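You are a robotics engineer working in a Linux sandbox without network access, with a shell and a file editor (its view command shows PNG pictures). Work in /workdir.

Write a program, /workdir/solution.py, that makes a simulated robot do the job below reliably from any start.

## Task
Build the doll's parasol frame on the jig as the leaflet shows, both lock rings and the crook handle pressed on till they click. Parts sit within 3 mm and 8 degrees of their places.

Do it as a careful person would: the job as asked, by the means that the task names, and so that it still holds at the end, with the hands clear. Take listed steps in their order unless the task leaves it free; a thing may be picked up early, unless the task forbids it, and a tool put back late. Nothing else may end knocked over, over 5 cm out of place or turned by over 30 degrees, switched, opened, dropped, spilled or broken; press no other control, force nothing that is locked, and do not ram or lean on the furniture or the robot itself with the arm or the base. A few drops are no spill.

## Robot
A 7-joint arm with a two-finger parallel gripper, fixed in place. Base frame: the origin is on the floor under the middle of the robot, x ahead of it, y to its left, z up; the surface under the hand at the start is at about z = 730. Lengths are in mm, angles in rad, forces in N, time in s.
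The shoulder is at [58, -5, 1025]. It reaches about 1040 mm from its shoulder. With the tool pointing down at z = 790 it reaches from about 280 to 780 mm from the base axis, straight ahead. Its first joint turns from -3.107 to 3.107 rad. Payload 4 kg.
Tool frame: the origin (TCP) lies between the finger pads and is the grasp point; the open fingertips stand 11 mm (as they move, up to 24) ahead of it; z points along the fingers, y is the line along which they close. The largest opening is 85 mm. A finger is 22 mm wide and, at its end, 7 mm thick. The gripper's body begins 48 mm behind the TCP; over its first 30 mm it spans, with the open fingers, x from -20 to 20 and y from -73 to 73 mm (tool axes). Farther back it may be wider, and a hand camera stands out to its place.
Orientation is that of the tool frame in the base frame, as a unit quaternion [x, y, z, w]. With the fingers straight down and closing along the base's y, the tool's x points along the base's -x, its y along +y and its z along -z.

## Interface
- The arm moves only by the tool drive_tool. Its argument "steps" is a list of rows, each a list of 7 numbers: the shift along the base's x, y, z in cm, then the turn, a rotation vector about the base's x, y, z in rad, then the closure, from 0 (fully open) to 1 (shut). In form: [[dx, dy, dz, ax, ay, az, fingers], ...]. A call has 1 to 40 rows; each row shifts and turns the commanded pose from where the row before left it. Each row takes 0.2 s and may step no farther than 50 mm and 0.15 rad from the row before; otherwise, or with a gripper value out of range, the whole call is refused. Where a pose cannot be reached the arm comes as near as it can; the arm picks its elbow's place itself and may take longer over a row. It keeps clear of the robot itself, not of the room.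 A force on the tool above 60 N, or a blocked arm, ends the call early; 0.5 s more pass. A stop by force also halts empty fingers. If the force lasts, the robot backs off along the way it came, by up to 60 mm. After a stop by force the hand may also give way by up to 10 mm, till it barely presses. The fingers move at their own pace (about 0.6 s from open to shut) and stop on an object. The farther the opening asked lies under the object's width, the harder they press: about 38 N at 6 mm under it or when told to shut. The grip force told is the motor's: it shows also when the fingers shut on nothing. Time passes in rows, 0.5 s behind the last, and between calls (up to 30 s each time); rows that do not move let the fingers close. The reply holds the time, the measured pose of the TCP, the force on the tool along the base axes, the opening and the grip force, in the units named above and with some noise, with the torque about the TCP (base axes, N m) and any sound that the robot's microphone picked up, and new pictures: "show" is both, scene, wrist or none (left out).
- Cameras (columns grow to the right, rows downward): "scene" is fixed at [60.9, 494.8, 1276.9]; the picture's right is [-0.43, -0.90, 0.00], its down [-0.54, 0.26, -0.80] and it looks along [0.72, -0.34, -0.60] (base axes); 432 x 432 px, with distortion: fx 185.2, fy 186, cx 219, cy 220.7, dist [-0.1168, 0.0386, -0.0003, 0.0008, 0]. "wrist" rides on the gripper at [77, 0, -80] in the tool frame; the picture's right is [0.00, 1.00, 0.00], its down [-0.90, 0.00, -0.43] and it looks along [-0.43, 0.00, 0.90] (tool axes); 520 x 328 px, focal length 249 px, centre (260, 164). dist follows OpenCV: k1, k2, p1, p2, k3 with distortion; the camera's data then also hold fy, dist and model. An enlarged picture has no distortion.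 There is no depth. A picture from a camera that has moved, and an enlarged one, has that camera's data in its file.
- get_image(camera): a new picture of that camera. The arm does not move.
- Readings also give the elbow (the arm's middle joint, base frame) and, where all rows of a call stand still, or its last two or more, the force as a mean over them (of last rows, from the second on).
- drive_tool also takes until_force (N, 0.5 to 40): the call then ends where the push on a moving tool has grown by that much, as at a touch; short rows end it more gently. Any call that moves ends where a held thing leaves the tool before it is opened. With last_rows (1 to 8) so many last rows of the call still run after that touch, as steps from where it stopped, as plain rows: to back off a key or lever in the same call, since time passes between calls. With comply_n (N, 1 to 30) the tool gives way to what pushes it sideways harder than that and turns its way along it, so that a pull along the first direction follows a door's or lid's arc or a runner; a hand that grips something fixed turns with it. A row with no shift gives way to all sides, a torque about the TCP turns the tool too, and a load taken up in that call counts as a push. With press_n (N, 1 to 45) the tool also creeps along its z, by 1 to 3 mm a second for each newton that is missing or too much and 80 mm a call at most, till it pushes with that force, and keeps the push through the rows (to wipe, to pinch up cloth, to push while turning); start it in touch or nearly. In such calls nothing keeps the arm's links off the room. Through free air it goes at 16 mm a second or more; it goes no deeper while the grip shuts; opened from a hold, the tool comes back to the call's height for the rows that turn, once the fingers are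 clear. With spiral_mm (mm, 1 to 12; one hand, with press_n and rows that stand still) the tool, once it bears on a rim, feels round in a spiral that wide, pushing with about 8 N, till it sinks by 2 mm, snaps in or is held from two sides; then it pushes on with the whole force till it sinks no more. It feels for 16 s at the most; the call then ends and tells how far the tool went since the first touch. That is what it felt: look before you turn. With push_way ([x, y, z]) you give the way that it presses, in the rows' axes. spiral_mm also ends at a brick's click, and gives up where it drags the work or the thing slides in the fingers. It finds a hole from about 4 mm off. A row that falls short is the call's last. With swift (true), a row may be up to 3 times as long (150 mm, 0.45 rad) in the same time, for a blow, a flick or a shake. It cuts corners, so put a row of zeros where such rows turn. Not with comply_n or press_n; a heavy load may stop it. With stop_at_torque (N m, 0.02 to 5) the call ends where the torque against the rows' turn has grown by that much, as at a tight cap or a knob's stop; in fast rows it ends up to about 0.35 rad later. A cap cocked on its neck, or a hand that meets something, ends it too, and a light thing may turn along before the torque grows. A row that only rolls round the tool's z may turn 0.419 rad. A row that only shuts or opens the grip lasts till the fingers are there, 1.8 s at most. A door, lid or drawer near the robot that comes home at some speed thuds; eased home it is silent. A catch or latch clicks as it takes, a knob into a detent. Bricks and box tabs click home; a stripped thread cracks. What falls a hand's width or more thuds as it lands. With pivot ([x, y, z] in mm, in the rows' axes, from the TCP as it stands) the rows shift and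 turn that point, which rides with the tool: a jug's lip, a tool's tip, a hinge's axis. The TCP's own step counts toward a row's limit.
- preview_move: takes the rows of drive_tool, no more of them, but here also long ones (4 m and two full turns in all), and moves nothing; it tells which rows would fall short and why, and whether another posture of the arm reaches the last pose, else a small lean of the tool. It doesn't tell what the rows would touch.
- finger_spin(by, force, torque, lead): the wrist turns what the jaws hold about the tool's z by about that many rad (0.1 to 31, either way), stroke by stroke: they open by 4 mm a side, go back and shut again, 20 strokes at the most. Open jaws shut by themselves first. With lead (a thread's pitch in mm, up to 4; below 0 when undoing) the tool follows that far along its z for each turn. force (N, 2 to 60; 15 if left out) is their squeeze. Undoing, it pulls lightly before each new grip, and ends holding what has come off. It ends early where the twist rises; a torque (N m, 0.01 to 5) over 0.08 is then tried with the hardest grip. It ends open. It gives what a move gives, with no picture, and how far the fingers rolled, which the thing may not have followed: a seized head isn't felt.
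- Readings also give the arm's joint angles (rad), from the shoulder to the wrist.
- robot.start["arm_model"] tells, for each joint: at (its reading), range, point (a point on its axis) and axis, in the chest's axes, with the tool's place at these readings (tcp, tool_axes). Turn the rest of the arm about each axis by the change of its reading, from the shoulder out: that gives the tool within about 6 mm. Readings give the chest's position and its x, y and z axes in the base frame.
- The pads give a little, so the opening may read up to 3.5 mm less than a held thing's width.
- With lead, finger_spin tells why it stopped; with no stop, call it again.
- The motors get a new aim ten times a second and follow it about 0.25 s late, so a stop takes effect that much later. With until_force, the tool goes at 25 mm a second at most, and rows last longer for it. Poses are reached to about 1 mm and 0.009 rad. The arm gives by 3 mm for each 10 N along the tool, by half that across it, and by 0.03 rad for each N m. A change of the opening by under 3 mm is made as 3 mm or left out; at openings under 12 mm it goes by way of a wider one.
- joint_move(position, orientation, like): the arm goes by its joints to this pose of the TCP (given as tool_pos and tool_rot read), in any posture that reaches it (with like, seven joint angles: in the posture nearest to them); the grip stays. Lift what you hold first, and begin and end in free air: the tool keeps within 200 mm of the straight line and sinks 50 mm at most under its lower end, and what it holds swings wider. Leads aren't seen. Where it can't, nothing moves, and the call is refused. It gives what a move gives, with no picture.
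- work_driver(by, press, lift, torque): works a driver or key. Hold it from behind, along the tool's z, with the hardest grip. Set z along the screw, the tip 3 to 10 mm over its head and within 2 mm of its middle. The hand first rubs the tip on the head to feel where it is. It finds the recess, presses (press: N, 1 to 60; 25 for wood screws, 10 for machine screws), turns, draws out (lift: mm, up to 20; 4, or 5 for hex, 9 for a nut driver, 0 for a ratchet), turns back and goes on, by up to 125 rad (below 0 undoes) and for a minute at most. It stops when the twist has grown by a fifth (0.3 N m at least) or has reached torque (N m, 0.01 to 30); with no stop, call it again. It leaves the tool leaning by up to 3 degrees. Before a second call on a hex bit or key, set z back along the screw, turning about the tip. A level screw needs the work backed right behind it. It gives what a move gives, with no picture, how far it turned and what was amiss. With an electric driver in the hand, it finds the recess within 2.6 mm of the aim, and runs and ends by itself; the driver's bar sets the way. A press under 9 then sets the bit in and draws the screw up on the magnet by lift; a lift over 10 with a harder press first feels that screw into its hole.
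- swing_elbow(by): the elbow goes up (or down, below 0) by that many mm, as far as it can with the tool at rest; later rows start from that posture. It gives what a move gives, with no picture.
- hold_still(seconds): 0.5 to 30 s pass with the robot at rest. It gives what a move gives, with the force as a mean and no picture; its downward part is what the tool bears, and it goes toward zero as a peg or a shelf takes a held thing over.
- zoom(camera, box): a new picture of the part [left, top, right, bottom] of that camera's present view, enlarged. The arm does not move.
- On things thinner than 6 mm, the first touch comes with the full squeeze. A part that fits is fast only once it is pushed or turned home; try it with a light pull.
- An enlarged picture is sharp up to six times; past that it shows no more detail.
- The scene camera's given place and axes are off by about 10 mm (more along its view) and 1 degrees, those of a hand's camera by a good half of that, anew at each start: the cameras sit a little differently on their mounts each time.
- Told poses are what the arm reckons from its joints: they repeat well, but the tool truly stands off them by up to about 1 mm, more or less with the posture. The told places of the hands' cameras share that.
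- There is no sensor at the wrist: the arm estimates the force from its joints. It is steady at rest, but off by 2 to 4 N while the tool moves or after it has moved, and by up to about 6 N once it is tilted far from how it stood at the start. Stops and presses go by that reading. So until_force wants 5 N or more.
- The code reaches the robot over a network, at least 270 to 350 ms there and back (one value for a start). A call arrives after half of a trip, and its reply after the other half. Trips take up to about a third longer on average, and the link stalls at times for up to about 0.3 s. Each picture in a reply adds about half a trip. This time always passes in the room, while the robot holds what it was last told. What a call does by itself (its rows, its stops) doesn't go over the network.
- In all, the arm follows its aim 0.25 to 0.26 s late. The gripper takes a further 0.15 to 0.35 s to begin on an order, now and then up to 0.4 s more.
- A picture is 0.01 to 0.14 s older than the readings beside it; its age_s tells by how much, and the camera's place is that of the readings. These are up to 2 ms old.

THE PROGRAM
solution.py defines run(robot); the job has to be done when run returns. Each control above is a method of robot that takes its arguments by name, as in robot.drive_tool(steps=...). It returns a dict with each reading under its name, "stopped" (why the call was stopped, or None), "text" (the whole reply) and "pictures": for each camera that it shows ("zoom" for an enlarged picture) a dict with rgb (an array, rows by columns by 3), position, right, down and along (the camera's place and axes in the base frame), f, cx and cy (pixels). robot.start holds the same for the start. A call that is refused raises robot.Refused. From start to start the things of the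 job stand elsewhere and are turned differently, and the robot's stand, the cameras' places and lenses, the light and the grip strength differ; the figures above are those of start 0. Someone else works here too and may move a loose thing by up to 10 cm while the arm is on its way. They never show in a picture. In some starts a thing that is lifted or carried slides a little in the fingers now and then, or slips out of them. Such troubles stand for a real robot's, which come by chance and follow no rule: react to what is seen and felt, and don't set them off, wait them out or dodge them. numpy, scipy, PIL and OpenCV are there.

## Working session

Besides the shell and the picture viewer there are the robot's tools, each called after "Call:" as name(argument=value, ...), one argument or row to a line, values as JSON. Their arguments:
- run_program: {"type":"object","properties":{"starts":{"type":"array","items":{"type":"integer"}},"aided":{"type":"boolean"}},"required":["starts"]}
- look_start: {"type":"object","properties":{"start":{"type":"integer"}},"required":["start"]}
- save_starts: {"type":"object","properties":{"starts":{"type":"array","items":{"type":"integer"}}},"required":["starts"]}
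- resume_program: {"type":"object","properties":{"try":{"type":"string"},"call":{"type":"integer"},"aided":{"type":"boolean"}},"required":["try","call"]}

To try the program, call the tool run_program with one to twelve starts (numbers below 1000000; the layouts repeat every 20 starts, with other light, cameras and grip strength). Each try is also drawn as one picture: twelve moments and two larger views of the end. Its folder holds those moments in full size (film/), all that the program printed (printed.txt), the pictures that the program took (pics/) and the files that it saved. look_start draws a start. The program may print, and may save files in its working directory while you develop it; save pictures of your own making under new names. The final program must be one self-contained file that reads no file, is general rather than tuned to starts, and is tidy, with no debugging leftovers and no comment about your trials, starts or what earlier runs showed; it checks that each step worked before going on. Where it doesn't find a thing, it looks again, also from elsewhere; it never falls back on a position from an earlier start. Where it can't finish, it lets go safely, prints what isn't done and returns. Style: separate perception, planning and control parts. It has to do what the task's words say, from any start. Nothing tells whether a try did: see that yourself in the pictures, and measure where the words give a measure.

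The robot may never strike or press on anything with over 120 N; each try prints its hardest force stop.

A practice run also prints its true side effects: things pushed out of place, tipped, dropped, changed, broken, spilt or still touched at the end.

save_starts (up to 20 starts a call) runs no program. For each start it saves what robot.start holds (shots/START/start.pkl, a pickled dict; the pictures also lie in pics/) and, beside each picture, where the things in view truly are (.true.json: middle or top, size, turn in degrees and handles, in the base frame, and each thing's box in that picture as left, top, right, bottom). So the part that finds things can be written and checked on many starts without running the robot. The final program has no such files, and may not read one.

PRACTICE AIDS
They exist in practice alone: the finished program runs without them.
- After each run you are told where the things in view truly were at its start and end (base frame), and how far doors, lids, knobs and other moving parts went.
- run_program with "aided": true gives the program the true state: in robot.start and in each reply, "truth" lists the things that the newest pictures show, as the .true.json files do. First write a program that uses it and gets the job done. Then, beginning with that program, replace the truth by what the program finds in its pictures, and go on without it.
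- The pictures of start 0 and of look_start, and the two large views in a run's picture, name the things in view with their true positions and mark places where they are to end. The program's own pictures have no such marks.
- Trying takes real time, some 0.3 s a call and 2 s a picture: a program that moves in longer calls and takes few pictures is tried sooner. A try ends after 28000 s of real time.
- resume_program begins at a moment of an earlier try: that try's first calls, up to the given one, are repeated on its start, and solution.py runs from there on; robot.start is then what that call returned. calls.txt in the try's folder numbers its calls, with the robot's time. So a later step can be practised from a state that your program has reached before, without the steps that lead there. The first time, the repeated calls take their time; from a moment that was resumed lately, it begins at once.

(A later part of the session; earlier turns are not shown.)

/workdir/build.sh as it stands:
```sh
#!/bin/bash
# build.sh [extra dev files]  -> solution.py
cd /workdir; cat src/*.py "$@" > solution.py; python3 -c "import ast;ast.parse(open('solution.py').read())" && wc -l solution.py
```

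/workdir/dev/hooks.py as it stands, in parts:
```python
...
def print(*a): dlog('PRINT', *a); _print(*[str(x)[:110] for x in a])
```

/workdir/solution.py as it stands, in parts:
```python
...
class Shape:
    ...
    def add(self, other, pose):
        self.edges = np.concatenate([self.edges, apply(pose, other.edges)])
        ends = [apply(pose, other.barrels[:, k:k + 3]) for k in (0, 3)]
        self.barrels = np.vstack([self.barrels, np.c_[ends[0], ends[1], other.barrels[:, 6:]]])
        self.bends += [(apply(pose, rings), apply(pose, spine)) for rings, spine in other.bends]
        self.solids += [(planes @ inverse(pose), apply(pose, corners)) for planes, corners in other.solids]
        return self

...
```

```bash
cd /workdir && cat src/60_job.py; cat dev/hooks.py dev/resume.py dev/devlib.py dev/lg.sh
```

```text
# ======================================================================================
# Control: taking and placing parts
# ======================================================================================

LOCAL_SLACK = (0.5, 0.5, 0.3, 0, 0, 0)
TOUCH = 8.0
ARM_STIFFNESS = 1.8
REST_HEIGHT = 25.0


class Handler(Scout):
    """Takes parts, measures how they sit in the hand, and sets them down."""

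    def __init__(self, arm):
        super().__init__(arm)
        self.grip = None
        self.last_seen = None

    def lose(self, part, reason):
        """Forgets where the part is."""
        self.last_seen = apply(self.arm.pose @ part.pose if part.in_hand else part.pose, part.kind.middle)
        self.forget(part)
        return Setback(f"the {part.kind.name} {reason}")

    def check_hold(self):
        if self.held and self.arm.opening < max(self.grip.width - 4, 0.5 * self.grip.width):
            raise self.lose(self.held, "slipped out of the fingers")

    def take(self, part, way, lift=HOVER):
        arm, grip = self.arm, way.grip
        arm.ask_opening(grip.opening)
        self.travel(way.path)
        part.pose, part.slack = way.pose, sliding_slack(part, way.pose[2, :3], 2, 0.07)
        if judge(part, [arm.picture(apply(part.pose, part.shape.corners))], self.things(), 3) < SEEN:
            raise self.lose(part, "isn't where it was")
        hover, tool = approach(part.pose @ grip.pose)
        arm.move(hover, 10)
        if arm.drive(along([hover, tool], 5)[1:] + [tool], until_force=TOUCH):
            if gap(arm.pose, tool)[0] > 2:
                raise self.lose(part, "or something near it was in the fingers' way")
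        arm.set_opening(0)
        grip = min(filter(None, (grip, grip.settled)), key=lambda option: abs(option.width - arm.opening))
        if abs(arm.opening - grip.width + 0.3) > 1.1 + 0.04 * grip.width:
            arm.set_opening(way.grip.opening)
            raise self.lose(part, "doesn't sit in the fingers as it should")
        part.pose, part.in_hand, self.grip = inverse(grip.pose), True, grip
        arm.move(raised(arm.aim, lift), 10)

    def sight(self, marks=()):
        """Measures how the part sits in the hand. Returns how far the jig now seems to stand off its known pose."""
        part, things = self.held, self.things()
        view = self.arm.picture(np.vstack([apply(self.arm.aim @ part.pose, part.shape.corners), *marks]), 4)
        scale, spin = view.scale_at(view.tool[:3, 3]), [0, 0, 0, 0, 0, 0.1 * (part.kind.turns > 1)]
        slid = Body(part.shape, part.pose, sliding_slack(part, part.pose[1, :3], 4, 0.15) + spin, True)
        part.slack = sliding_slack(part, part.pose[1, :3], 0.5, 0.005, 0.3) + spin
        pads = shift(z=fingertip(self.grip.width) - 4)
        for slides in (((0, 0, 0), (4, 0, 0), (-4, 0, 0), (0, 5, 0), (0, -4, 0)),
                       itertools.product((-8, 0, 8), (0, 5, 10), (-0.35, -0.17, 0, 0.17, 0.35))):
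            if slid.score < 0.45:
                best_fit([view], slid, [shift(x, 0, z) @ pads @ turn_y(angle) @ inverse(pads) @ part.pose
                                        for x, z, angle in slides], things, 2.5 * scale)
        fit([view], [part], things, 0.8 * scale)
        if slid.score > part.score + 0.05:
            part.pose = slid.pose
        jig = Body(JIG.shape, self.jig.pose, LOCAL_SLACK)
        fit([view], [part, jig], self.things(self.jig), 1.2 * scale)
        return jig.pose @ inverse(self.jig.pose)

    def way_down(self, poses, height):
        """How to lower the held part, as it now sits in the hand, into one of the poses."""
        grip = Grip(inverse(self.held.pose), self.grip.width, 0, self.grip.play)
        return way_to_leave(poses, height, grip, Obstacles(self.things()), self.arm.joints)

    def lower(self, tool, tight=(), past=2.0):
        """Goes straight down past a tool pose until it feels a touch. Returns how high above the pose it ended."""
        heights = [self.arm.aim[2, 3] - tool[2, 3]]
        self.arm.move(raised(tool, heights[0]), 10)
        self.check_hold()
        while heights[-1] > -past:
            slow = any(-2 < heights[-1] - level < 6 for level in (*tight, 0))
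            heights.append(max(heights[-1] - (1.3 if slow else 5), -past))
        self.arm.drive([raised(tool, height) for height in heights[1:]], until_force=TOUCH)
        self.check_hold()
        return self.arm.pose[2, 3] - tool[2, 3]

    def release(self, tool, pose):
        """Opens the fingers at this tool pose, where the part has the given pose, and draws them off."""
        part = self.held
        self.arm.drive(along([self.arm.aim, tool], 5)[1:] + [tool])
        self.arm.set_opening(self.grip.opening)
        part.pose, part.in_hand = pose, False

    def withdraw(self):
        self.arm.move(approach(self.arm.aim)[0], 15)

    def resting_places(self, part):
        return resting_places(part.kind, self.chart, self.fixtures, self.things(part))

    def set_down(self, preferred=()):
        """Sets the held part down where it can be taken anew, and sees how it has come to lie."""
        part = self.held
        for poses, _ in itertools.chain(preferred, self.resting_places(part)):
            way = self.way_down(poses, REST_HEIGHT)
            if way:
                break
        else:
            self.let_go()
            raise Setback(f"the {part.kind.name} had no good place to rest")
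        self.travel(way.path)
        self.sight()
        tool = way.pose @ inverse(part.pose)
        self.release(raised(tool, max(self.lower(tool), 0)), way.pose)
        self.withdraw()
        if min(tilt_of(way.pose @ twin) for twin in part.kind.twins) > 5 * DEG:
            setback = self.lose(part, "isn't where it was set down")
            marks = [[0, 0, 0], [part.kind.tip, 0, 0]] if isinstance(part.kind, Rod) else [part.kind.middle]
            if not self.identify(part.kind, apply(way.pose, marks)):
                raise setback

    def let_go(self):
        """Lays whatever the fingers hold on the bare table."""
        arm = self.arm
        spots = free_spots(self.chart, self.things(), self.jig.pose[:3, 3], 60)
        tools = [level_pose(spot + 28 * UP, 0) @ tool_axes(side) for spot in spots for side in np.arange(4) * np.pi / 2]
        tool = min(tools, key=lambda tool: easiest_posture(tool, arm.joints)[0])
        self.travel([raised(tool, 90), tool])
        arm.drive(along([arm.aim, tool], 4)[1:], until_force=TOUCH)
        arm.set_opening(arm.opening + 15)
        self.last_seen = arm.pose[:3, 3]
        if self.held:
            self.forget(self.held)
        self.withdraw()


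# ======================================================================================
# The job
# ======================================================================================

ATTEMPTS = 8
DITHER = ((0, 0), (0, 0), (0, 1), (0, -1), (1, 0), (-1, 0))


@dataclass(eq=False)
class Step:
    """A part's place on the jig: how high above it the part is lined up, at which heights its way down
    gets tight, and whether it must be pressed home till it clicks."""
    kind: Kind
    place: np.ndarray
    height: float
    tight: tuple = ()
    clicks: bool = False


def on_stick(kind, z, tight=(), clicks=False, gap_above=7.0):
    return Step(kind, shift(z=z), STICK_TOP + gap_above - z, tuple(level - z for level in tight), clicks)


def spokes(kind, z, slope):
    return [Step(kind, turn_z(k * SIXTH) @ shift(PIN_RADIUS, 0, z) @ turn_y(slope), 22.0, (7,)) for k in range(6)]


LEAFLET_STEPS = [
    on_stick(NOTCH, 34, (200, 170)),
    *spokes(RIB, 44.5, 0.3 * DEG),
    on_stick(RING, 48.5, (58,), clicks=True),
    on_stick(SLEEVE, 58, (200, 170)),
    on_stick(RUNNER, 80, (200, 170)),
    *spokes(STRETCHER, 90.5, 28 * DEG),
    on_stick(RING, 94.5, (124,), clicks=True),
    on_stick(CUP, 160, (190,)),
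    on_stick(COLLAR, 173, (200,), gap_above=14),
    on_stick(CROOK, 184, (200,), clicks=True, gap_above=20),
]


class Builder(Handler):
    """Works through the leaflet's steps."""

    @property
    def left(self):
        return [step for step in LEAFLET_STEPS if step not in self.done]

    def loose(self, kind):
        parts = [part for part in self.parts if part.kind is kind and part not in self.done.values()]
        return sorted(parts, key=lambda part: norm(part.middle[:2] - SHOULDER[:2]))

    def goal_of(self, step):
        """The step's place in the base frame; a rod's pin follows its hub's slot."""
        goal = self.jig.pose @ step.place
        if not isinstance(step.kind, Rod):
            return goal
        hub = next(part for part in self.done.values() if part.kind is (NOTCH if step.kind is RIB else RUNNER))
        aside = PIN_RADIUS * wrap(yaw_of(hub.pose) - yaw_of(goal), SIXTH)
        return goal @ shift(y=aside) @ turn_z(-aside / (118 if step.kind is RIB else 84))

    def fetch(self, step):
        """Takes a part for the step with a grip that lets it be put in its place, by way of other grips if need be."""
        goals = [self.goal_of(step) @ twin for twin in step.kind.twins]
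        for _ in range(5):
            pickups = [Pickup(part, self.things(part), self.arm.joints) for part in self.loose(step.kind)]
            if not pickups:
                raise Setback(f"no {step.kind.name} is to be seen")
            for pickup in pickups:
                way = pickup.way_to(goals, step.height, lambda grip: grip.settled is None)
                if way:
                    return self.take(pickup.part, way)
                if self.shift_for_new_grip(pickup):
                    break
            else:
                raise self.lose(pickups[0].part, "lies where it can't be gripped")
        raise Setback(f"no good grip on the {step.kind.name} was found")

    def shift_for_new_grip(self, pickup):
        for poses, suits in self.resting_places(pickup.part):
            way = pickup.way_to(poses, REST_HEIGHT, suits)
            if way:
                self.take(pickup.part, way)
                self.set_down([(poses, suits)])
                return True
        return False

    def put(self, step):
        """Lines the held part up over its place and seats it there."""
        part, goal = self.held, self.goal_of(step)
        marks = circle(140, 40, 6) if isinstance(step.kind, Rod) else circle(6, STICK_TOP - 12, 4)
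        for dither in DITHER:
            way = self.way_down([goal @ twin for twin in part.kind.twins], step.height)
            if way is None:
                break
            self.travel(way.path)
            offset = self.sight([apply(self.jig.pose, marks)])
            tool = offset @ way.pose @ shift(*dither) @ inverse(part.pose)
            off, askew = gap(tool, way.path[1])
            if off < 4 and askew < 3 * DEG:
                if self.seat(step, tool, way.pose):
                    return self.check_place(step, offset)
                self.arm.move(raised(tool, step.height), 10)
        self.set_down()
        raise Setback(f"the {part.kind.name} wouldn't go into its place")

    def seat(self, step, tool, pose):
        """Lowers the held part into its place, presses it home if it has to click, and lets it go there."""
        part = self.held
        self.arm.sounds.clear()
        above = self.lower(tool, step.tight)
        if not (above < 7 and self.press(tool) if step.clicks else above < 2.5):
            return False
        self.release(tool, pose)
        self.done[step] = part
        self.withdraw()
        return True

    def press(self, tool):
        """Pushes down, harder each time, until there is a click or the part sits as low as it would after one."""
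        arm = self.arm
        for force in (27, 34, 40):
            if not arm.clicked:
                arm.drive([raised(tool, -depth) for depth in np.arange(1, force / ARM_STIFFNESS + 3, 1.5)], until_force=force)
                arm.drive(along([arm.aim, tool], 5)[1:] + [tool])
        if not arm.clicked:
            self.check_hold()
        return arm.clicked or (arm.pose[2, 3] < tool[2, 3] + 0.8 and arm.reply["force"][2] < 3)

    def check_place(self, step, offset):
        part = self.done[step]
        there, pose = self.shows([self.arm.picture(apply(part.pose, part.shape.corners))], part, offset @ part.pose)
        if not there and not step.clicks:
            raise self.lose(part, "didn't stay in its place")
        if part.kind.turns > 1:
            part.pose = part.pose @ turn_z(wrap(yaw_of(pose) - yaw_of(part.pose)))

    def finish_in_place(self, step):
        """Sees whether a part for the step has got to its place already, and presses it home if it has to click."""
        goal = self.goal_of(step)
        for part in self.loose(step.kind):
            if not step.clicks and apart(part.kind, part.pose, goal) < 3:
                self.done[step] = part
            elif step.clicks and apart(part.kind, part.pose, goal) < 12:
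                way = Pickup(part, self.things(part), self.arm.joints).way_to([part.pose @ twin for twin in part.kind.twins], 0)
                if way:
                    self.take(part, way, lift=0)
                    pose = min((goal @ twin for twin in part.kind.twins), key=lambda pose: gap(pose, way.pose)[1])
                    self.seat(step, pose @ way.grip.pose, pose)

    def inspect(self):
        """Makes sure that the rods which a lock ring is about to hold are all in their places."""
        self.review(self.look_round(apply(self.jig.pose, [0, 0, 50]), 260, (68, 68), 150))
        if self.missing():
            self.last_seen = self.jig.pose[:3, 3]
            raise Setback(f"a {self.missing()[0].name} is out of its place")

    def advance(self):
        """Does the first step that isn't done."""
        step = self.left[0]
        if not self.held and step.kind is RING:
            self.inspect()
        if not self.held:
            self.finish_in_place(step)
        if step not in self.done:
            if not self.held:
                self.fetch(step)
            self.put(step)

    def recover(self):
        """Gets clear after a setback, and finds what has gone missing."""
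        arm = self.arm
        with contextlib.suppress(Setback):
            self.check_hold()
        arm.move(raised(arm.aim, 30), 10)
        if self.parts and not self.held:
            if arm.asked_opening == 0 and arm.opening > 1.5:
                self.let_go()
            self.find_missing(self.last_seen)

    def persist(self, action):
        """Does something; after a setback, recovers and tries it again."""
        for attempt in range(ATTEMPTS):
            try:
                if attempt:
                    self.recover()
                return action()
            except Setback as setback:
                reason = setback
                print(f"Setback: {reason}")
        raise Impasse(reason)

    def build(self):
        self.persist(self.survey)
        for _ in range(2 * len(LEAFLET_STEPS)):
            if self.left:
                self.persist(self.advance)

    def stand_clear(self):
        """Empties the hand and takes it away from all things."""
        with contextlib.suppress(Setback):
            self.check_hold()
        with contextlib.suppress(Setback):
            if self.held:
                self.let_go()
        with contextlib.suppress(Setback):
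            self.arm.move(raised(self.arm.aim, 60))


def run(robot):
    builder = Builder(Arm(robot))
    try:
        builder.build()
    except (Impasse, robot.Refused) as reason:
        print(f"Stopped: {reason}")
    builder.stand_clear()
    print("Not done: " + ", ".join(step.kind.name for step in builder.left) if builder.left else "The frame is built.")


# ---------------- dev hooks ----------------
import pickle, time, re, sys
np.set_printoptions(precision=2, suppress=True, linewidth=200)
_log = open('log.txt', 'a', buffering=1)
def dlog(*a): _log.write(' '.join(map(str, a)) + '\n')
def D6(a, b): return twist_between(a, b) * [1, 1, 1, 57.3, 57.3, 57.3]
class Spy:
    def __init__(s, robot): s._r = robot; s.n = 0; s.t = 0; s.truth = None
    def __getattr__(s, name):
        f = getattr(s._r, name)
        if name in ('start', 'Refused'): return f
        def g(**kw):
            r = f(**kw); s.n += 1
            s.truth = r.get('truth')
            if 'tool_pos' in r:
                known = ('time', 'tool_pos', 'tool_rot', 'force', 'moment', 'width', 'gripper_force', 'joint angles', 'elbow', 'chest', 'stopped in')
                extra = [l for l in r['text'].split('\n') if l and not l.startswith(known) and not l.startswith(('truth', 'joints allow', 'mean force'))]
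                st = kw.get('steps'); s.t = r['time']
                top = ' up%.0f' % (10 * np.cumsum(np.array(st)[:, 2]).max()) if st else ''
                dlog('  #%d %.1fs %s%s%s %s pos %s F %s w %.1f %s %s' % (s.n, r['time'], name, len(st) if st else '', top, {k: v for k, v in kw.items() if k not in ('steps', 'position', 'orientation', 'like')} or '', np.array(r['tool_pos']), np.array(r['force']), r['width'], (r['stopped'] or '').split(';')[0], ' | '.join(extra)[:200]))
            return r
        return g
_fit = fit; _nfit = [0]
def _name(b):
    if getattr(b, 'kind', None): return b.kind.name.replace(' ', '')
    return {id(f.shape): f.name.replace(' ', '') for f in [*FIXTURES, *KIT]}.get(id(b.shape), 'body')
def _draw(v, bodies, others):
    im = (255 * (v.rgb[..., ::-1] / 255.) ** 0.75).astype(np.uint8).copy()
    for b in bodies:
        pts, px, n = v.edge_samples(b, [*bodies, *others], 4)
        if not len(pts): continue
        w, s = v.steps(px, n, 3); ok = (s * np.exp(-0.5 * w ** 2)).max(1) > 0.3
        for p, o in zip(np.round(px).astype(int), ok): im[p[1], p[0]] = (0, 255, 0) if o else (255, 0, 255)
    return im
def _save(views, bodies, others, caller):
    for k, v in enumerate(views):
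        cv2.imwrite('f%03d%s_%s_%s.jpg' % (_nfit[0], 'abcdefghijklmnop'[k] if len(views) > 1 else '', caller, _name(bodies[0])), _draw(v, bodies, [o for o in others if o not in bodies]), [1, 92])
def fit(views, bodies, others=(), *a, **kw):
    caller = sys._getframe(1).f_code.co_name
    before = [b.pose for b in bodies]; out = _fit(views, bodies, others, *a, **kw)
    if caller in ('best_fit', 'judge') or (caller == 'sight' and len(bodies) == 1): return out
    _nfit[0] += 1
    dlog('fit%d %s' % (_nfit[0], caller), *['%s %.2f d %s' % (_name(b), b.score, D6(p, b.pose)) for b, p in zip(bodies, before)])
    if caller == 'sight': dlog('    in hand off grip', D6(inverse(BUILDER[0].grip.pose), bodies[0].pose))
    if kw.get('lens_slack') is not None: dlog('  lens', D6(np.eye(4), views[0].lens.pose), 'told', D6(NOMINAL_MOUNT, views[0].lens.told))
    _save(views, bodies, others, caller)
    return out
_judge = judge; _trials = []
def judge(part, views, others, reach):
    caller = sys._getframe(1).f_code.co_name; before = part.pose
    w = _judge(part, views, others, reach)
    if caller == 'locate': _trials.append((w, part)); return w
    if caller == 'shows': caller = sys._getframe(2).f_code.co_name
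    _nfit[0] += 1
    dlog('fit%d %s %s worth %.2f edge %.2f d %s' % (_nfit[0], caller, _name(part), w, part.score, D6(before, part.pose)))
    if caller != 'review' or w < 0.7: _save(views, [part], others, caller)
    return w
_locate = locate
def locate(kind, views, place, others):
    _trials.clear(); t = time.process_time(); p = _locate(kind, views, place, others); _nfit[0] += 1
    _trials.sort(key=lambda t: -t[0]); b = p or _trials[0][1]
    dlog('fit%d locate %s %s mid %s up %s cpu %.1f |' % (_nfit[0], kind.name, 'FOUND' if p else 'none', b.middle, b.pose[2, :3], time.process_time() - t), *['%.2f/%.2f/%.0f%s' % (w, t.score, apart(kind, t.pose, b.pose), '*' * (t is p)) for w, t in _trials[:6]])
    _save(views, [b], others, 'locate')
    return p
_best_fit = best_fit
def best_fit(views, body, poses, others, reach):
    caller = sys._getframe(1).f_code.co_name
    T = _best_fit(views, body, poses, others, reach)
    dlog('  best %s %s %.2f d %s |' % (caller, _name(body), body.score, D6(poses[len(poses) // 2 if len(poses) > 9 else 0], body.pose)), *['%.2f' % t.score for t in T[:6]])
    return T
_picture = Arm.picture; _npic = [0]
def _pic(self, *a, **kw):
    aim = self.aim; v = _picture(self, *a, **kw); _npic[0] += 1
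    dlog('  pic%d #%d zoom %.1f view-aim %s q %s' % (_npic[0], self.robot.n, v.focal / 249.1, v.tool[:3, 3] - aim[:3, 3], self.joints))
    B = BUILDER[0]; done = {id(p): LEAFLET_STEPS.index(s) for s, p in B.done.items()}
    state = [(_name(b), b.pose, b.in_hand, done.get(id(b))) for b in [*B.fixtures.values(), *B.parts]]
    cam = v.told; L = self.lens
    pickle.dump(dict(png=cv2.imencode('.png', v.rgb)[1], f=v.focal, cx=v.centre[0], cy=v.centre[1], position=cam[:3, 3], right=cam[:3, 0], down=cam[:3, 1], along=cam[:3, 2], width=self.opening, lens=(L.pose, np.median(L.told_places, 0), L.table_tone), state=state, call=self.robot.n, truth=self.robot.truth, grip=B.grip and (B.grip.pose, B.grip.width, B.grip.play), asked=self.asked_opening), open('v%03d.pkl' % _npic[0], 'wb'))
    return v
Arm.picture = _pic
BUILDER = [None]
_init = Builder.__init__
def _binit(self, arm):
    BUILDER[0] = self; arm.robot = Spy(arm.robot); _init(self, arm)
Builder.__init__ = _binit
def _wrap(cls, name, describe):
    f = getattr(cls, name)
    def g(self, *a, **kw):
        t = time.process_time(); d = describe(self, *a, **kw)
        if d is not None: dlog('>> %s %s' % (name, d))
        try: r = f(self, *a, **kw)
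        except (Setback, Impasse) as e:
            if not hasattr(e, 'told'): e.told = dlog('!! %s: %s' % (name, e))
            raise
        if name in ('lower', 'press'): dlog('<< %s ended %.1f %s' % (name, r, self.arm.sounds))
        if name == 'advance': dlog('<< advance cpu %.1f' % (time.process_time() - t))
        return r
    setattr(cls, name, g)
def _grip(g): return 'w %.1f at %s z %s cost %.1f%s' % (g.width, g.pose[:3, 3].round(), g.pose[:3, 2], g.cost, ' askew' * bool(g.settled))
_wrap(Builder, 'advance', lambda s: '========== %d %s' % (LEAFLET_STEPS.index(s.left[0]), s.left[0].kind.name))
_wrap(Builder, 'take', lambda s, p, w, **k: '%s at %s up %s %s waycost %.1f' % (p.kind.name, p.middle.round(), p.pose[2, :3], _grip(w.grip), w.cost))
for _n in ('set_down', 'recover', 'overview', 'inspect', 'let_go'): _wrap(Builder, _n, lambda s, *a, **k: '')
for _n in ('lower', 'press', 'put'): _wrap(Builder, _n, lambda s, *a, **k: None)
_wrap(Builder, 'release', lambda s, t, p: 'at %s up %s tool z %s' % (p[:3, 3].round(), p[2, :3], t[:3, 2]))
_wrap(Builder, 'identify', lambda s, k, p: '%s %s' % (k.name, p.round().tolist()))
_wrap(Builder, 'forget', lambda s, p: '%s %s' % (p.kind.name, p.middle.round()))
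_print = print
def print(*a): dlog('PRINT', *a); _print(*[str(x)[:110] for x in a])


# ---------------- dev resume ----------------
import glob
_SH={f.name:f for f in FIXTURES}
_KI={k.name.replace(' ',''):k for k in KIT}
def _load(run,n):
    d=pickle.load(open('/workdir/runs/%s/v%03d.pkl'%(run,n),'rb')); d['rgb']=cv2.imdecode(d['png'],1); return d
def restore(robot,run,n,charts=11):
    d=_load(run,n)
    if 'wrist' not in robot.start.get('pictures',{}):
        robot.start.setdefault('pictures',{}).update(robot.get_image(camera='wrist')['pictures'])
    if 'tool_pos' not in robot.start or 'joint angles' not in robot.start:
        robot.start.update({k:v for k,v in robot.hold_still(seconds=0.5).items() if k!='pictures'})
    B=Builder(Arm(robot)); L=B.arm.lens; L.pose,L.told_places,L.table_tone=d['lens'][0],[d['lens'][1]]*15,d['lens'][2]
    B.arm.asked_opening=d['asked']
    if d['grip']: B.grip=Grip(d['grip'][0],d['grip'][1],0,d['grip'][2])
    for a,p,h,pl in d['state']:
        if a in _SH: B.fixtures[_SH[a]]=Body(_SH[a].shape,p)
        else:
            B.parts.append(Part(_KI[a].shape,p,in_hand=h,kind=_KI[a]))
            if pl is not None: B.done[LEAFLET_STEPS[pl]]=B.parts[-1]
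    B.chart=Chart([View(_load(run,k),L,85) for k in range(1,charts+1)],*WORKSPACE)
    B.survey=lambda:None
    return B
import sys,glob,pickle,json,os,time
sys.path.insert(0,'/workdir/dev')
from sheet import sheet
for _f in sorted(glob.glob('/workdir/src/*.py')):
    exec(compile(open(_f).read(),_f,'exec'),globals())
np.set_printoptions(precision=2,suppress=True,linewidth=170)
def overlay(v,bodies,others=(),scale=1,spacing=4,gamma=0.75,crop=None):
    im=(255*(v.rgb[...,::-1]/255.)**gamma).astype(np.uint8)
    im=cv2.resize(im,None,fx=scale,fy=scale,interpolation=cv2.INTER_CUBIC); allpx=[]
    for b in bodies:
        pts,px,n=v.edge_samples(b,[*bodies,*others],spacing)
        if not len(pts): continue
        allpx.append(px)
        w,s=v.steps(px,n,3); ok=(s*np.exp(-0.5*w**2)).max(1)>0.3
        for p,o in zip(px,ok):
            q=np.round((p+0.5)*scale-0.5).astype(int)
            im[max(q[1],0):q[1]+1+(scale>1),max(q[0],0):q[0]+1+(scale>1)]=(0,255,0) if o else (255,0,255)
    if crop and allpx:
        c=(np.vstack(allpx).min(0)+np.vstack(allpx).max(0))/2*scale; h=np.array(crop)//2
        c=np.clip(c,h,np.maximum(np.array(im.shape[1::-1])-h,h)).astype(int); im=im[c[1]-h[1]:c[1]+h[1],c[0]-h[0]:c[0]+h[0]]
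    return im
SH={f.name:f.shape for f in FIXTURES}
KI={k.name.replace(' ',''):k for k in (NOTCH,RUNNER,RING,SLEEVE,CUP,COLLAR,CROOK,RIB,STRETCHER)}
def raw_pic(run,n):
    d=pickle.load(open(glob.glob('/workdir/runs/%s/v%03d.pkl'%(run,n))[0],'rb')); d['rgb']=cv2.imdecode(d['png'],1); return d
_TONE={}
def lens_of(run,d):
    L=Lens()
    if 'lens' in d: L.pose,L.told_places,L.table_tone=d['lens'][0],[d['lens'][1]],d['lens'][2]
    else: L.pose,L.told_places=inverse(NOMINAL_MOUNT)@d['mount'],[np.zeros(6)]
    if L.table_tone is None:
        if run not in _TONE:
            L.balance([View(raw_pic(run,k),L,85) for k in range(1,8) if glob.glob('/workdir/runs/%s/v%03d.pkl'%(run,k))]); _TONE[run]=L.table_tone
        L.table_tone=_TONE[run]
    return L
def load_pic(run,n,lens=None):
    """view and the world as believed when it was taken"""
    d=raw_pic(run,n); v=View(d,lens or lens_of(run,d),d['width']); v.raw=d
    W=[Body(SH[a],p) if a in SH else Part(KI[a].shape,p,in_hand=h,kind=KI[a]) for a,p,h,pl in d['state']]
    return v,W
def D6(a,b): return twist_between(a,b)*[1,1,1,57.3,57.3,57.3]
#!/bin/bash
# lg.sh run [from] [to] : brief log
grep -v "^  pic\|^<< advance\|^  best" runs/$1/log.txt | grep -v "^  #" | sed 's/  */ /g; s/\[ /[/g' | cut -c1-${W:-170} | sed -n "${2:-1},${3:-999}p"
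```

```bash
cd /workdir && cat > dev/undef.py <<'EOF'
import ast,sys,builtins,symtable
src=open(sys.argv[1]).read()
tree=ast.parse(src)
top=symtable.symtable(src,'s','exec')
defined={s.get_name() for s in top.get_symbols() if s.is_assigned() or s.is_imported() or s.is_namespace()}
used=set()
def walk(t):
    for s in t.get_symbols():
        if s.is_referenced() and (s.is_global() or t is top):
            used.add(s.get_name())
            if s.get_name() not in defined and not hasattr(builtins,s.get_name()): print('undefined',s.get_name(),'in',t.get_name())
        if t is not top and s.is_local() and s.is_assigned() and not s.is_referenced() and not s.get_name().startswith('_') and t.get_type().name=='FUNCTION' and not any(s.get_name() in [x.get_name() for x in c.get_symbols() if x.is_free()] for c in t.get_children()): print('unused local',s.get_name(),'in',t.get_name())
    for c in t.get_children(): walk(c)
walk(top)
print('unused globals',sorted(defined-used))
attrs={n.attr for n in ast.walk(tree) if isinstance(n,ast.Attribute)}
print('unused methods',[f.name for c in ast.walk(tree) if isinstance(c,ast.ClassDef) for f in c.body if isinstance(f,ast.FunctionDef) and f.name not in attrs and not f.name.startswith('__')])
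EOF
./build.sh && python3 dev/undef.py solution.py; ./build.sh dev/hooks.py
```

```text
2266 solution.py
unused local centre in rounded
unused local k in turned
unused local side in jig_shape
unused local side in rib_shape
unused local section in rib_shape
unused local side in links_shape
unused local links in links_shape
unused local bracket in bulk_shape
unused local count in twins
unused local both in mean
unused local strength in _slopes
unused local angle in _slopes
unused local size in spots
unused local rolls in poses_on_bar
unused local slant0 in blend
unused local slant1 in blend
unused local aside in blend
unused local obstacles in resting_places
unused local lane in resting_places
unused local twins in on_table
unused local spot in on_table
unused local middle in look_round
unused local table in overview
unused local centre in calibrate
unused local known in search
unused local rings in unsecured
unused local points in review
unused local pads in sight
unused local goal in put
unused globals ['ANY', 'run']
unused methods []
2376 solution.py
```

Call:
run_program(
  starts=[3],
  aided=true,
)

```text
start 3: the program ran to its end; ended at 2088 s after 854 calls; force stops 0; side effects: none; picture: runs/021_start3/film.png
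truly, at the start (base frame, mm): short black notch middle [477.0, 194.0, 754.0], turned 41.0 degrees; yellow stop sleeve middle [569.0, 325.0, 753.0], turned -45.0 degrees; tall green runner middle [588.0, 104.0, 752.0], turned 78.0 degrees; gold tip cup middle [660.0, 180.0, 736.0], turned -20.0 degrees; red collar middle [619.0, 374.0, 751.0], turned -45.0 degrees; long bamboo rib middle [118.0, 793.0, 760.0], turned 55.0 degrees; red stretcher middle [39.0, 679.0, 755.0], turned 55.0 degrees; long bamboo rib middle [146.0, 773.0, 760.0], turned 55.0 degrees; red stretcher middle [67.0, 659.0, 755.0], turned 55.0 degrees; long bamboo rib middle [174.0, 754.0, 760.0], turned 55.0 degrees; red stretcher middle [95.0, 640.0, 755.0], turned 55.0 degrees; long bamboo rib middle [202.0, 734.0, 760.0], turned 55.0 degrees; red stretcher middle [123.0, 621.0, 755.0], turned 55.0 degrees; long bamboo rib middle [230.0, 715.0, 760.0], turned 55.0 degrees; red stretcher middle [151.0, 601.0, 755.0], turned 55.0 degrees; long bamboo rib middle [258.0, 695.0, 760.0], turned 55.0 degrees
truly, at the end (base frame, mm): tall green runner middle [376.0, 475.0, 832.0], turned 135.0 degrees; gold tip cup middle [377.0, 475.0, 896.0], turned 40.0 degrees; red collar middle [377.0, 476.0, 908.0], turned -45.0 degrees; long bamboo rib middle [353.0, 389.0, 778.0], turned -105.0 degrees; red stretcher middle [363.0, 426.0, 801.0], turned -105.0 degrees; long bamboo rib middle [291.0, 452.0, 778.0], turned -165.0 degrees; red stretcher middle [327.0, 462.0, 801.0], turned -165.0 degrees; long bamboo rib middle [313.0, 538.0, 778.0], turned 135.0 degrees; red stretcher middle [340.0, 511.0, 801.0], turned 135.0 degrees; long bamboo rib middle [399.0, 560.0, 778.0], turned 75.0 degrees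; red stretcher middle [389.0, 524.0, 801.0], turned 75.0 degrees; long bamboo rib middle [462.0, 499.0, 778.0], turned 15.0 degrees; long bamboo rib middle [439.0, 413.0, 778.0], turned -45.0 degrees; white lock ring middle [376.0, 475.0, 783.0], turned -30.0 degrees; white lock ring middle [376.0, 475.0, 829.0], turned 15.0 degrees; crook handle middle [654.0, 72.0, 737.0], turned 3.0 degrees
Setback: the arm stopped on its way: stopped in row 6: the held thing left the tool; the commanded pose is now
Setback: the rib doesn't sit in the fingers as it should
Setback: the rib doesn't sit in the fingers as it should
Setback: the arm stopped on its way: stopped in row 6: the held thing left the tool; the commanded pose is now
Setback: the crook handle lies where it can't be gripped
Setback: the crook handle lies where it can't be gripped
Setback: no good grip on the crook handle was found
Setback: no good grip on the crook handle was found
Setback: no good grip on the crook handle was found
Setback: no good grip on the crook handle was found
Setback: no good grip on the crook handle was found
Stopped: no good grip on the crook handle was found
Not done: crook handle
```

```bash
cd /workdir; grep -n "advance ====\|!!" runs/021_start3/log.txt | cut -c1-150
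```

```text
55:>> advance ========== 0 notch
85:>> advance ========== 1 rib
109:>> advance ========== 2 rib
133:>> advance ========== 3 rib
157:>> advance ========== 4 rib
181:>> advance ========== 5 rib
191:!! put: the arm stopped on its way: stopped in row 6: the held thing left the tool; the commanded pose is now the measured one
226:>> advance ========== 2 rib
236:!! take: the rib doesn't sit in the fingers as it should
259:>> advance ========== 2 rib
269:!! take: the rib doesn't sit in the fingers as it should
292:>> advance ========== 2 rib
294:>> advance ========== 5 rib
318:>> advance ========== 6 rib
343:>> advance ========== 7 lock ring
390:>> advance ========== 8 sleeve
414:>> advance ========== 9 runner
443:>> advance ========== 10 stretcher
467:>> advance ========== 11 stretcher
491:>> advance ========== 12 stretcher
515:>> advance ========== 13 stretcher
539:>> advance ========== 14 stretcher
563:>> advance ========== 15 stretcher
588:>> advance ========== 16 lock ring
628:>> advance ========== 17 tip cup
652:>> advance ========== 18 collar
676:>> advance ========== 19 crook handle
685:!! take: the arm stopped on its way: stopped in row 6: the held thing left the tool; the commanded pose is now the measured one
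703:>> advance ========== 19 crook handle
705:!! advance: the crook handle lies where it can't be gripped
722:>> advance ========== 19 crook handle
724:!! advance: the crook handle lies where it can't be gripped
741:>> advance ========== 19 crook handle
882:!! advance: no good grip on the crook handle was found
886:>> advance ========== 19 crook handle
1028:!! advance: no good grip on the crook handle was found
1032:>> advance ========== 19 crook handle
1173:!! advance: no good grip on the crook handle was found
1177:>> advance ========== 19 crook handle
1319:!! advance: no good grip on the crook handle was found
1323:>> advance ========== 19 crook handle
1464:!! advance: no good grip on the crook handle was found
```

View /workdir/runs/021_start3/film.png

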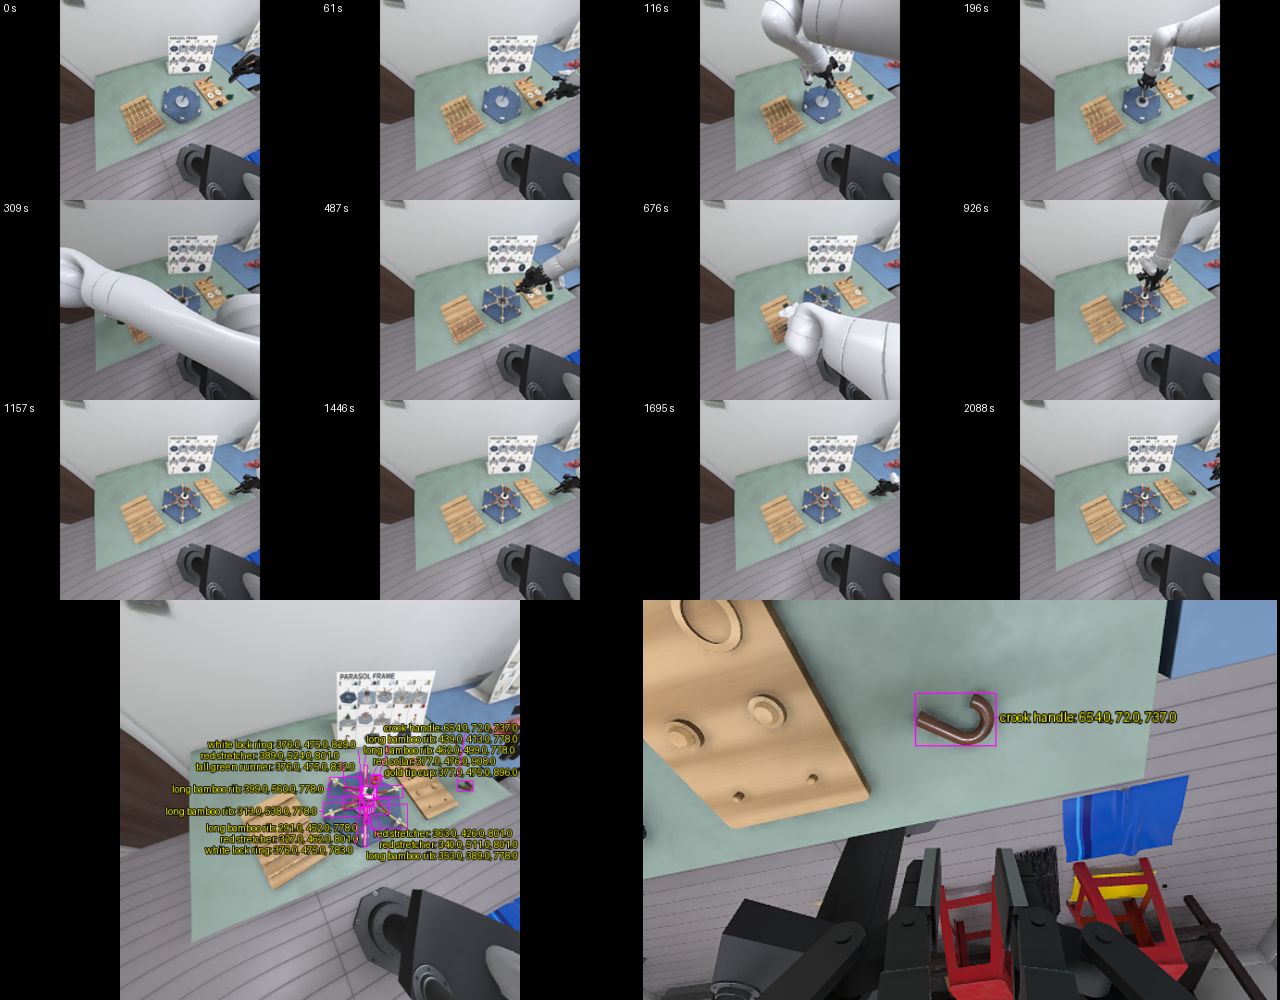

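```bash
cd /workdir && sed -n '181,300p' runs/021_start3/log.txt | grep -v "^  pic\|^  best" | sed 's/  */ /g; s/\[ /[/g' | cut -c1-200
```

```text
>> advance ========== 5 rib
>> take rib at [145. 772. 760.] up [0. 0. 1.] w 5.0 at [90. 0. 24.] z [0.37 -0. -0.93] cost 2.7 waycost 0.8
 #112 256.8s drive_tool13 up-0 pos [155.4 785.4 817.5] F [-0.8 1.3 -0.3] w 16.7 
fit25 take rib worth 1.23 edge 0.90 d [0.45 0.43 -0.06 0.07 0.17 0.03]
 #114 258.7s drive_tool2 up-0 pos [155.7 786.5 817.4] F [-0.5 2. 1.6] w 16.7 
 #115 261.4s drive_tool9 up-5 {'until_force': 8.0} pos [155.5 786.8 779.5] F [-0.7 1.4 -0.9] w 16.7 
 #116 263.0s drive_tool1 up0 pos [155.4 786.9 779.8] F [-0.7 1.4 -0.6] w 4.9 
 #117 265.2s drive_tool6 up38 pos [155.5 786.9 818.2] F [-0.9 1.3 -0.3] w 4.9 
 #118 267.6s drive_tool20 up3 pos [188.2 695.1 818.9] F [-0.8 1. -1. ] w 0.0 stopped in row 6: the held thing left the tool 
!! put: the arm stopped on its way: stopped in row 6: the held thing left the tool; the commanded pose is now the measured one
PRINT Setback: the arm stopped on its way: stopped in row 6: the held thing left the tool; the commanded pose is now the measured one
>> recover 
>> forget rib [-24. 0. 12.]
 #119 269.4s drive_tool5 up30 pos [188.1 695.7 849.3] F [-0.4 0.8 -2.1] w 0.0 
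 #120 275.6s drive_tool26 up93 pos [188. 670.7 942.2] F [-1.1 1.5 -1.3] w 0.0 
 #122 285.3s drive_tool40 up0 pos [166.9 654.9 941.6] F [1. -0.3 -1.7] w 0.0 
 #123 286.8s drive_tool3 up-0 pos [170.1 678.8 941. ] F [-1.3 0.3 -2.1] w 0.0 
 #125 291.2s drive_tool14 up-0 pos [190.5 650.3 939.6] F [-1.5 -0.5 -1. ] w 0.0 
fit26 review rib worth 1.03 edge 0.81 d [0.64 0.01 -0.37 -1.12 1.85 -2.15]
>> forget rib [461. 497. 778.]
fit27 review rib worth 1.08 edge 0.85 d [-1.74 0.58 -0.21 -0.59 -0.06 0.05]
fit28 review rib worth 0.94 edge 0.73 d [-0.02 1.27 0.9 -0.66 -0.05 0.21]
fit29 review rib worth 1.06 edge 0.79 d [0.88 -0.14 -0.45 1.63 -0.01 0.12]
fit30 review stretcher worth 0.93 edge 0.77 d [-0.21 -0.07 -0.11 0.38 -0.11 -0.32]
fit31 review stretcher worth 0.95 edge 0.76 d [0.29 -0.01 0.03 0.91 -0.05 -0.22]
fit32 review stretcher worth 0.97 edge 0.77 d [-2.17 1.02 -0.39 0.53 -0.19 -1.93]
fit33 review stretcher worth 1.01 edge 0.76 d [0.37 -0.28 0.13 -1.86 -0.36 -0.08]
fit34 review stretcher worth 1.02 edge 0.76 d [-0.19 0.43 -1.39 0.84 0.03 0.07]
fit35 review stretcher worth 1.05 edge 0.79 d [-0.3 0.71 -1.63 0.02 0.64 0.3 ]
>> identify rib [[143.0, 656.0, 769.0], [198.0, 797.0, 747.0]]
 #127 299.1s drive_tool25 up0 pos [173.3 725.4 871.8] F [1.2 1. 0.4] w 0.0 
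 #129 308.8s drive_tool39 up0 pos [170.1 725.5 871.9] F [-0.2 -0.1 0.7] w 0.0 
fit36 locate rib FOUND mid [170.72 726.87 757.29] up [-0.09 0.02 1. ] cpu 1.7 | 1.06/0.82/0* 1.01/0.78/154 0.96/0.72/24 0.81/0.57/13 0.81/0.57/153 0.76/0.54/154
>> identify rib [[386.0, 530.0, 821.0], [482.0, 452.0, 732.0]]
 #131 314.5s drive_tool10 up15 pos [454.6 511. 887.3] F [-0.8 0.8 -1.3] w 0.0 
 #133 321.6s drive_tool27 up3 pos [436.1 492.5 891.1] F [0.9 0.4 -1.2] w 0.0 
fit37 locate rib FOUND mid [448.83 494.69 778.46] up [-0.01 0.01 1. ] cpu 1.7 | 0.95/0.68/0* 0.92/0.68/154 0.92/0.68/25 0.92/0.67/157 0.91/0.66/153 0.91/0.66/24
>> advance ========== 2 rib
>> take rib at [449. 495. 778.] up [-0.01 0.01 1. ] w 5.0 at [45. 0. 19.] z [0.21 -0. -0.98] cost 0.0 waycost 1.3
 #135 332.1s drive_tool25 up0 pos [475.8 503.4 830.5] F [0.7 0.6 -1.3] w 16.7 
fit38 take rib worth 1.08 edge 0.79 d [-1.74 -0.07 -0. -0.12 0.11 -0.01]
 #137 334.1s drive_tool2 up0 pos [478.6 503.2 831.1] F [1.1 0. -1.7] w 16.7 
 #138 336.8s drive_tool9 up-5 {'until_force': 8.0} pos [477.4 503.3 793. ] F [-1.6 0. -0.4] w 16.7 
 #139 338.4s drive_tool1 up0 pos [477.4 503.4 793.3] F [-1.4 0. -0.1] w 11.2 
 #140 339.8s drive_tool1 up0 pos [477.3 503.4 793.3] F [-1.4 -0.1 -0.4] w 17.3 
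>> forget rib [450. 495. 778.]
!! take: the rib doesn't sit in the fingers as it should
PRINT Setback: the rib doesn't sit in the fingers as it should
>> recover 
 #141 341.7s drive_tool5 up30 pos [477.8 503.4 823.6] F [-1.9 -1. -1.2] w 17.3 
 #142 343.8s drive_tool5 up119 pos [444.7 491.9 943.2] F [0. 0.6 -0.3] w 17.3 
 #144 348.1s drive_tool14 up-0 pos [440.9 514.2 940.9] F [-2.1 -0.4 -0.2] w 17.3 
 #146 354.7s drive_tool25 up0 pos [461.8 478.4 941.7] F [-0.6 -0.1 -0.3] w 17.3 
fit39 review lockring worth 1.08 edge 0.75 d [0.09 -0.7 0.56 0.18 -1.03 0. ]
fit40 review sleeve worth 0.89 edge 0.60 d [0.23 -0.59 -1.15 0.24 0.82 0. ]
fit41 review collar worth 0.83 edge 0.58 d [0.19 -0.69 -0.57 -0.67 0.49 -0. ]
fit42 review crookhandle worth 0.99 edge 0.77 d [-0.13 -0.66 -0.82 0.67 -0.86 0.92]
fit43 review rib worth 0.97 edge 0.79 d [-0.2 0.1 0.2 -1.84 -0.85 -0.33]
fit44 review rib worth 1.08 edge 0.84 d [-0.81 0.05 0.01 -0.6 -0.27 0.02]
fit45 review rib worth 1.07 edge 0.80 d [0.03 0.42 0.46 -0.44 -0.45 0.07]
>> identify rib [[391.0, 480.0, 778.0], [539.0, 519.0, 778.0]]
 #148 358.0s drive_tool4 up-8 pos [466.6 498.4 892.1] F [0.4 -0.3 -1.9] w 17.3 
 #150 366.4s drive_tool33 up0 pos [467. 503.8 892.1] F [-0.9 -0.3 -1.4] w 17.3 
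fit46 locate rib FOUND mid [469.12 500.15 778.94] up [-0. -0. 1.] cpu 1.8 | 0.88/0.67/0* 0.86/0.65/24 0.85/0.64/153 0.84/0.63/154 0.76/0.55/154 0.72/0.51/154
>> advance ========== 2 rib
>> take rib at [469. 500. 779.] up [-0. -0. 1.] w 5.0 at [54. 0. 18.] z [-0.14 -0. -0.99] cost 0.0 waycost 0.5
 #152 372.7s drive_tool14 up-2 pos [452.8 497.5 831.3] F [-1.1 0.1 -0.2] w 17.3 
fit47 take rib worth 1.03 edge 0.77 d [-3.09 0.28 0.09 -0.32 -0.04 -0.03]
 #154 374.6s drive_tool2 up-0 pos [449.3 496.8 831.4] F [-0.9 1.5 0. ] w 17.3 
 #155 377.2s drive_tool9 up-5 {'until_force': 8.0} pos [448.9 496.7 793.8] F [1. 0. 0.2] w 17.3 
 #156 378.7s drive_tool1 up0 pos [449. 496.7 794.2] F [1.1 -0.5 0.3] w 11.2 
 #157 380.1s drive_tool1 up0 pos [449. 496.7 794.1] F [1. -0.2 0. ] w 17.6 
>> forget rib [466. 500. 779.]
!! take: the rib doesn't sit in the fingers as it should
PRINT Setback: the rib doesn't sit in the fingers as it should
>> recover 
 #158 382.0s drive_tool5 up30 pos [449.8 496.4 823.5] F [-0.4 -0.3 -1.5] w 17.6 
 #159 385.4s drive_tool12 up119 pos [470.7 494.7 943.8] F [-0.1 0.9 -3. ] w 17.6 
 #161 394.5s drive_tool37 up-0 pos [449.2 491.3 943. ] F [0.1 0.5 -1.2] w 17.6 
 #163 398.9s drive_tool14 up-0 pos [456.6 518.5 941.8] F [1.8 0.3 -0.3] w 17.6 
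fit48 review lockring worth 1.09 edge 0.76 d [-0.04 -0.84 0.35 0.11 -1.08 -0. ]
fit49 review sleeve worth 0.95 edge 0.68 d [0.31 -0.65 -0.36 0.34 0.23 -0. ]
fit50 review collar worth 0.89 edge 0.60 d [0.12 -0.73 -0.85 -0.29 1.1 -0. ]
fit51 review crookhandle worth 0.98 edge 0.79 d [-0.15 -0.71 -0.95 0.9 -0.61 1.3 ]
fit52 review rib worth 0.93 edge 0.76 d [-0.27 0.26 -0.05 -2.51 -0.62 -0.46]
fit53 review rib worth 1.12 edge 0.86 d [-0.92 0.65 -0.18 0.68 -0.16 -0.16]
fit54 review rib worth 0.99 edge 0.74 d [0.67 0.38 1.19 2.05 -0.61 -0.11]
>> identify rib [[397.0, 482.0, 779.0], [545.0, 520.0, 777.0]]
 #165 408.4s drive_tool34 up0 pos [472.2 501. 893.1] F [-0.8 1.3 -1.4] w 17.6 
 #167 415.0s drive_tool25 up-0 pos [479.5 474.2 887.7] F [-0.3 0.7 0.1] w 17.6 
fit55 locate rib FOUND mid [462.62 498.63 778.5 ] up [-0. 0. 1.] cpu 1.6 | 1.08/0.82/0* 0.97/0.74/155 0.95/0.72/155 0.81/0.56/153 0.81/0.56/153 0.78/0.54/154
>> advance ========== 2 rib
<< advance cpu 0.0
>> advance ========== 5 rib
>> take rib at [171. 727. 757.] up [-0.09 0.02 1. ] w 5.0 at [95. 0. 19.] z [0.21 -0. -0.98] cost 1.2 waycost 2.0
 #169 422.4s drive_tool19 up22 pos [180.5 748.5 807.1] F [0.6 0.3 0.1] w 17.6 
fit56 take rib worth 1.22 edge 0.91 d [-0.07 0.17 -0.19 -0.05 -0.37 0. ]
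 #171 424.5s drive_tool2 up1 pos [180.5 749.7 808.6] F [-0.8 0.8 -0.3] w 17.6 
 #172 427.1s drive_tool9 up-5 {'until_force': 8.0} pos [179.8 749.2 770.6] F [-2.8 1.2 0. ] w 17.6 
```

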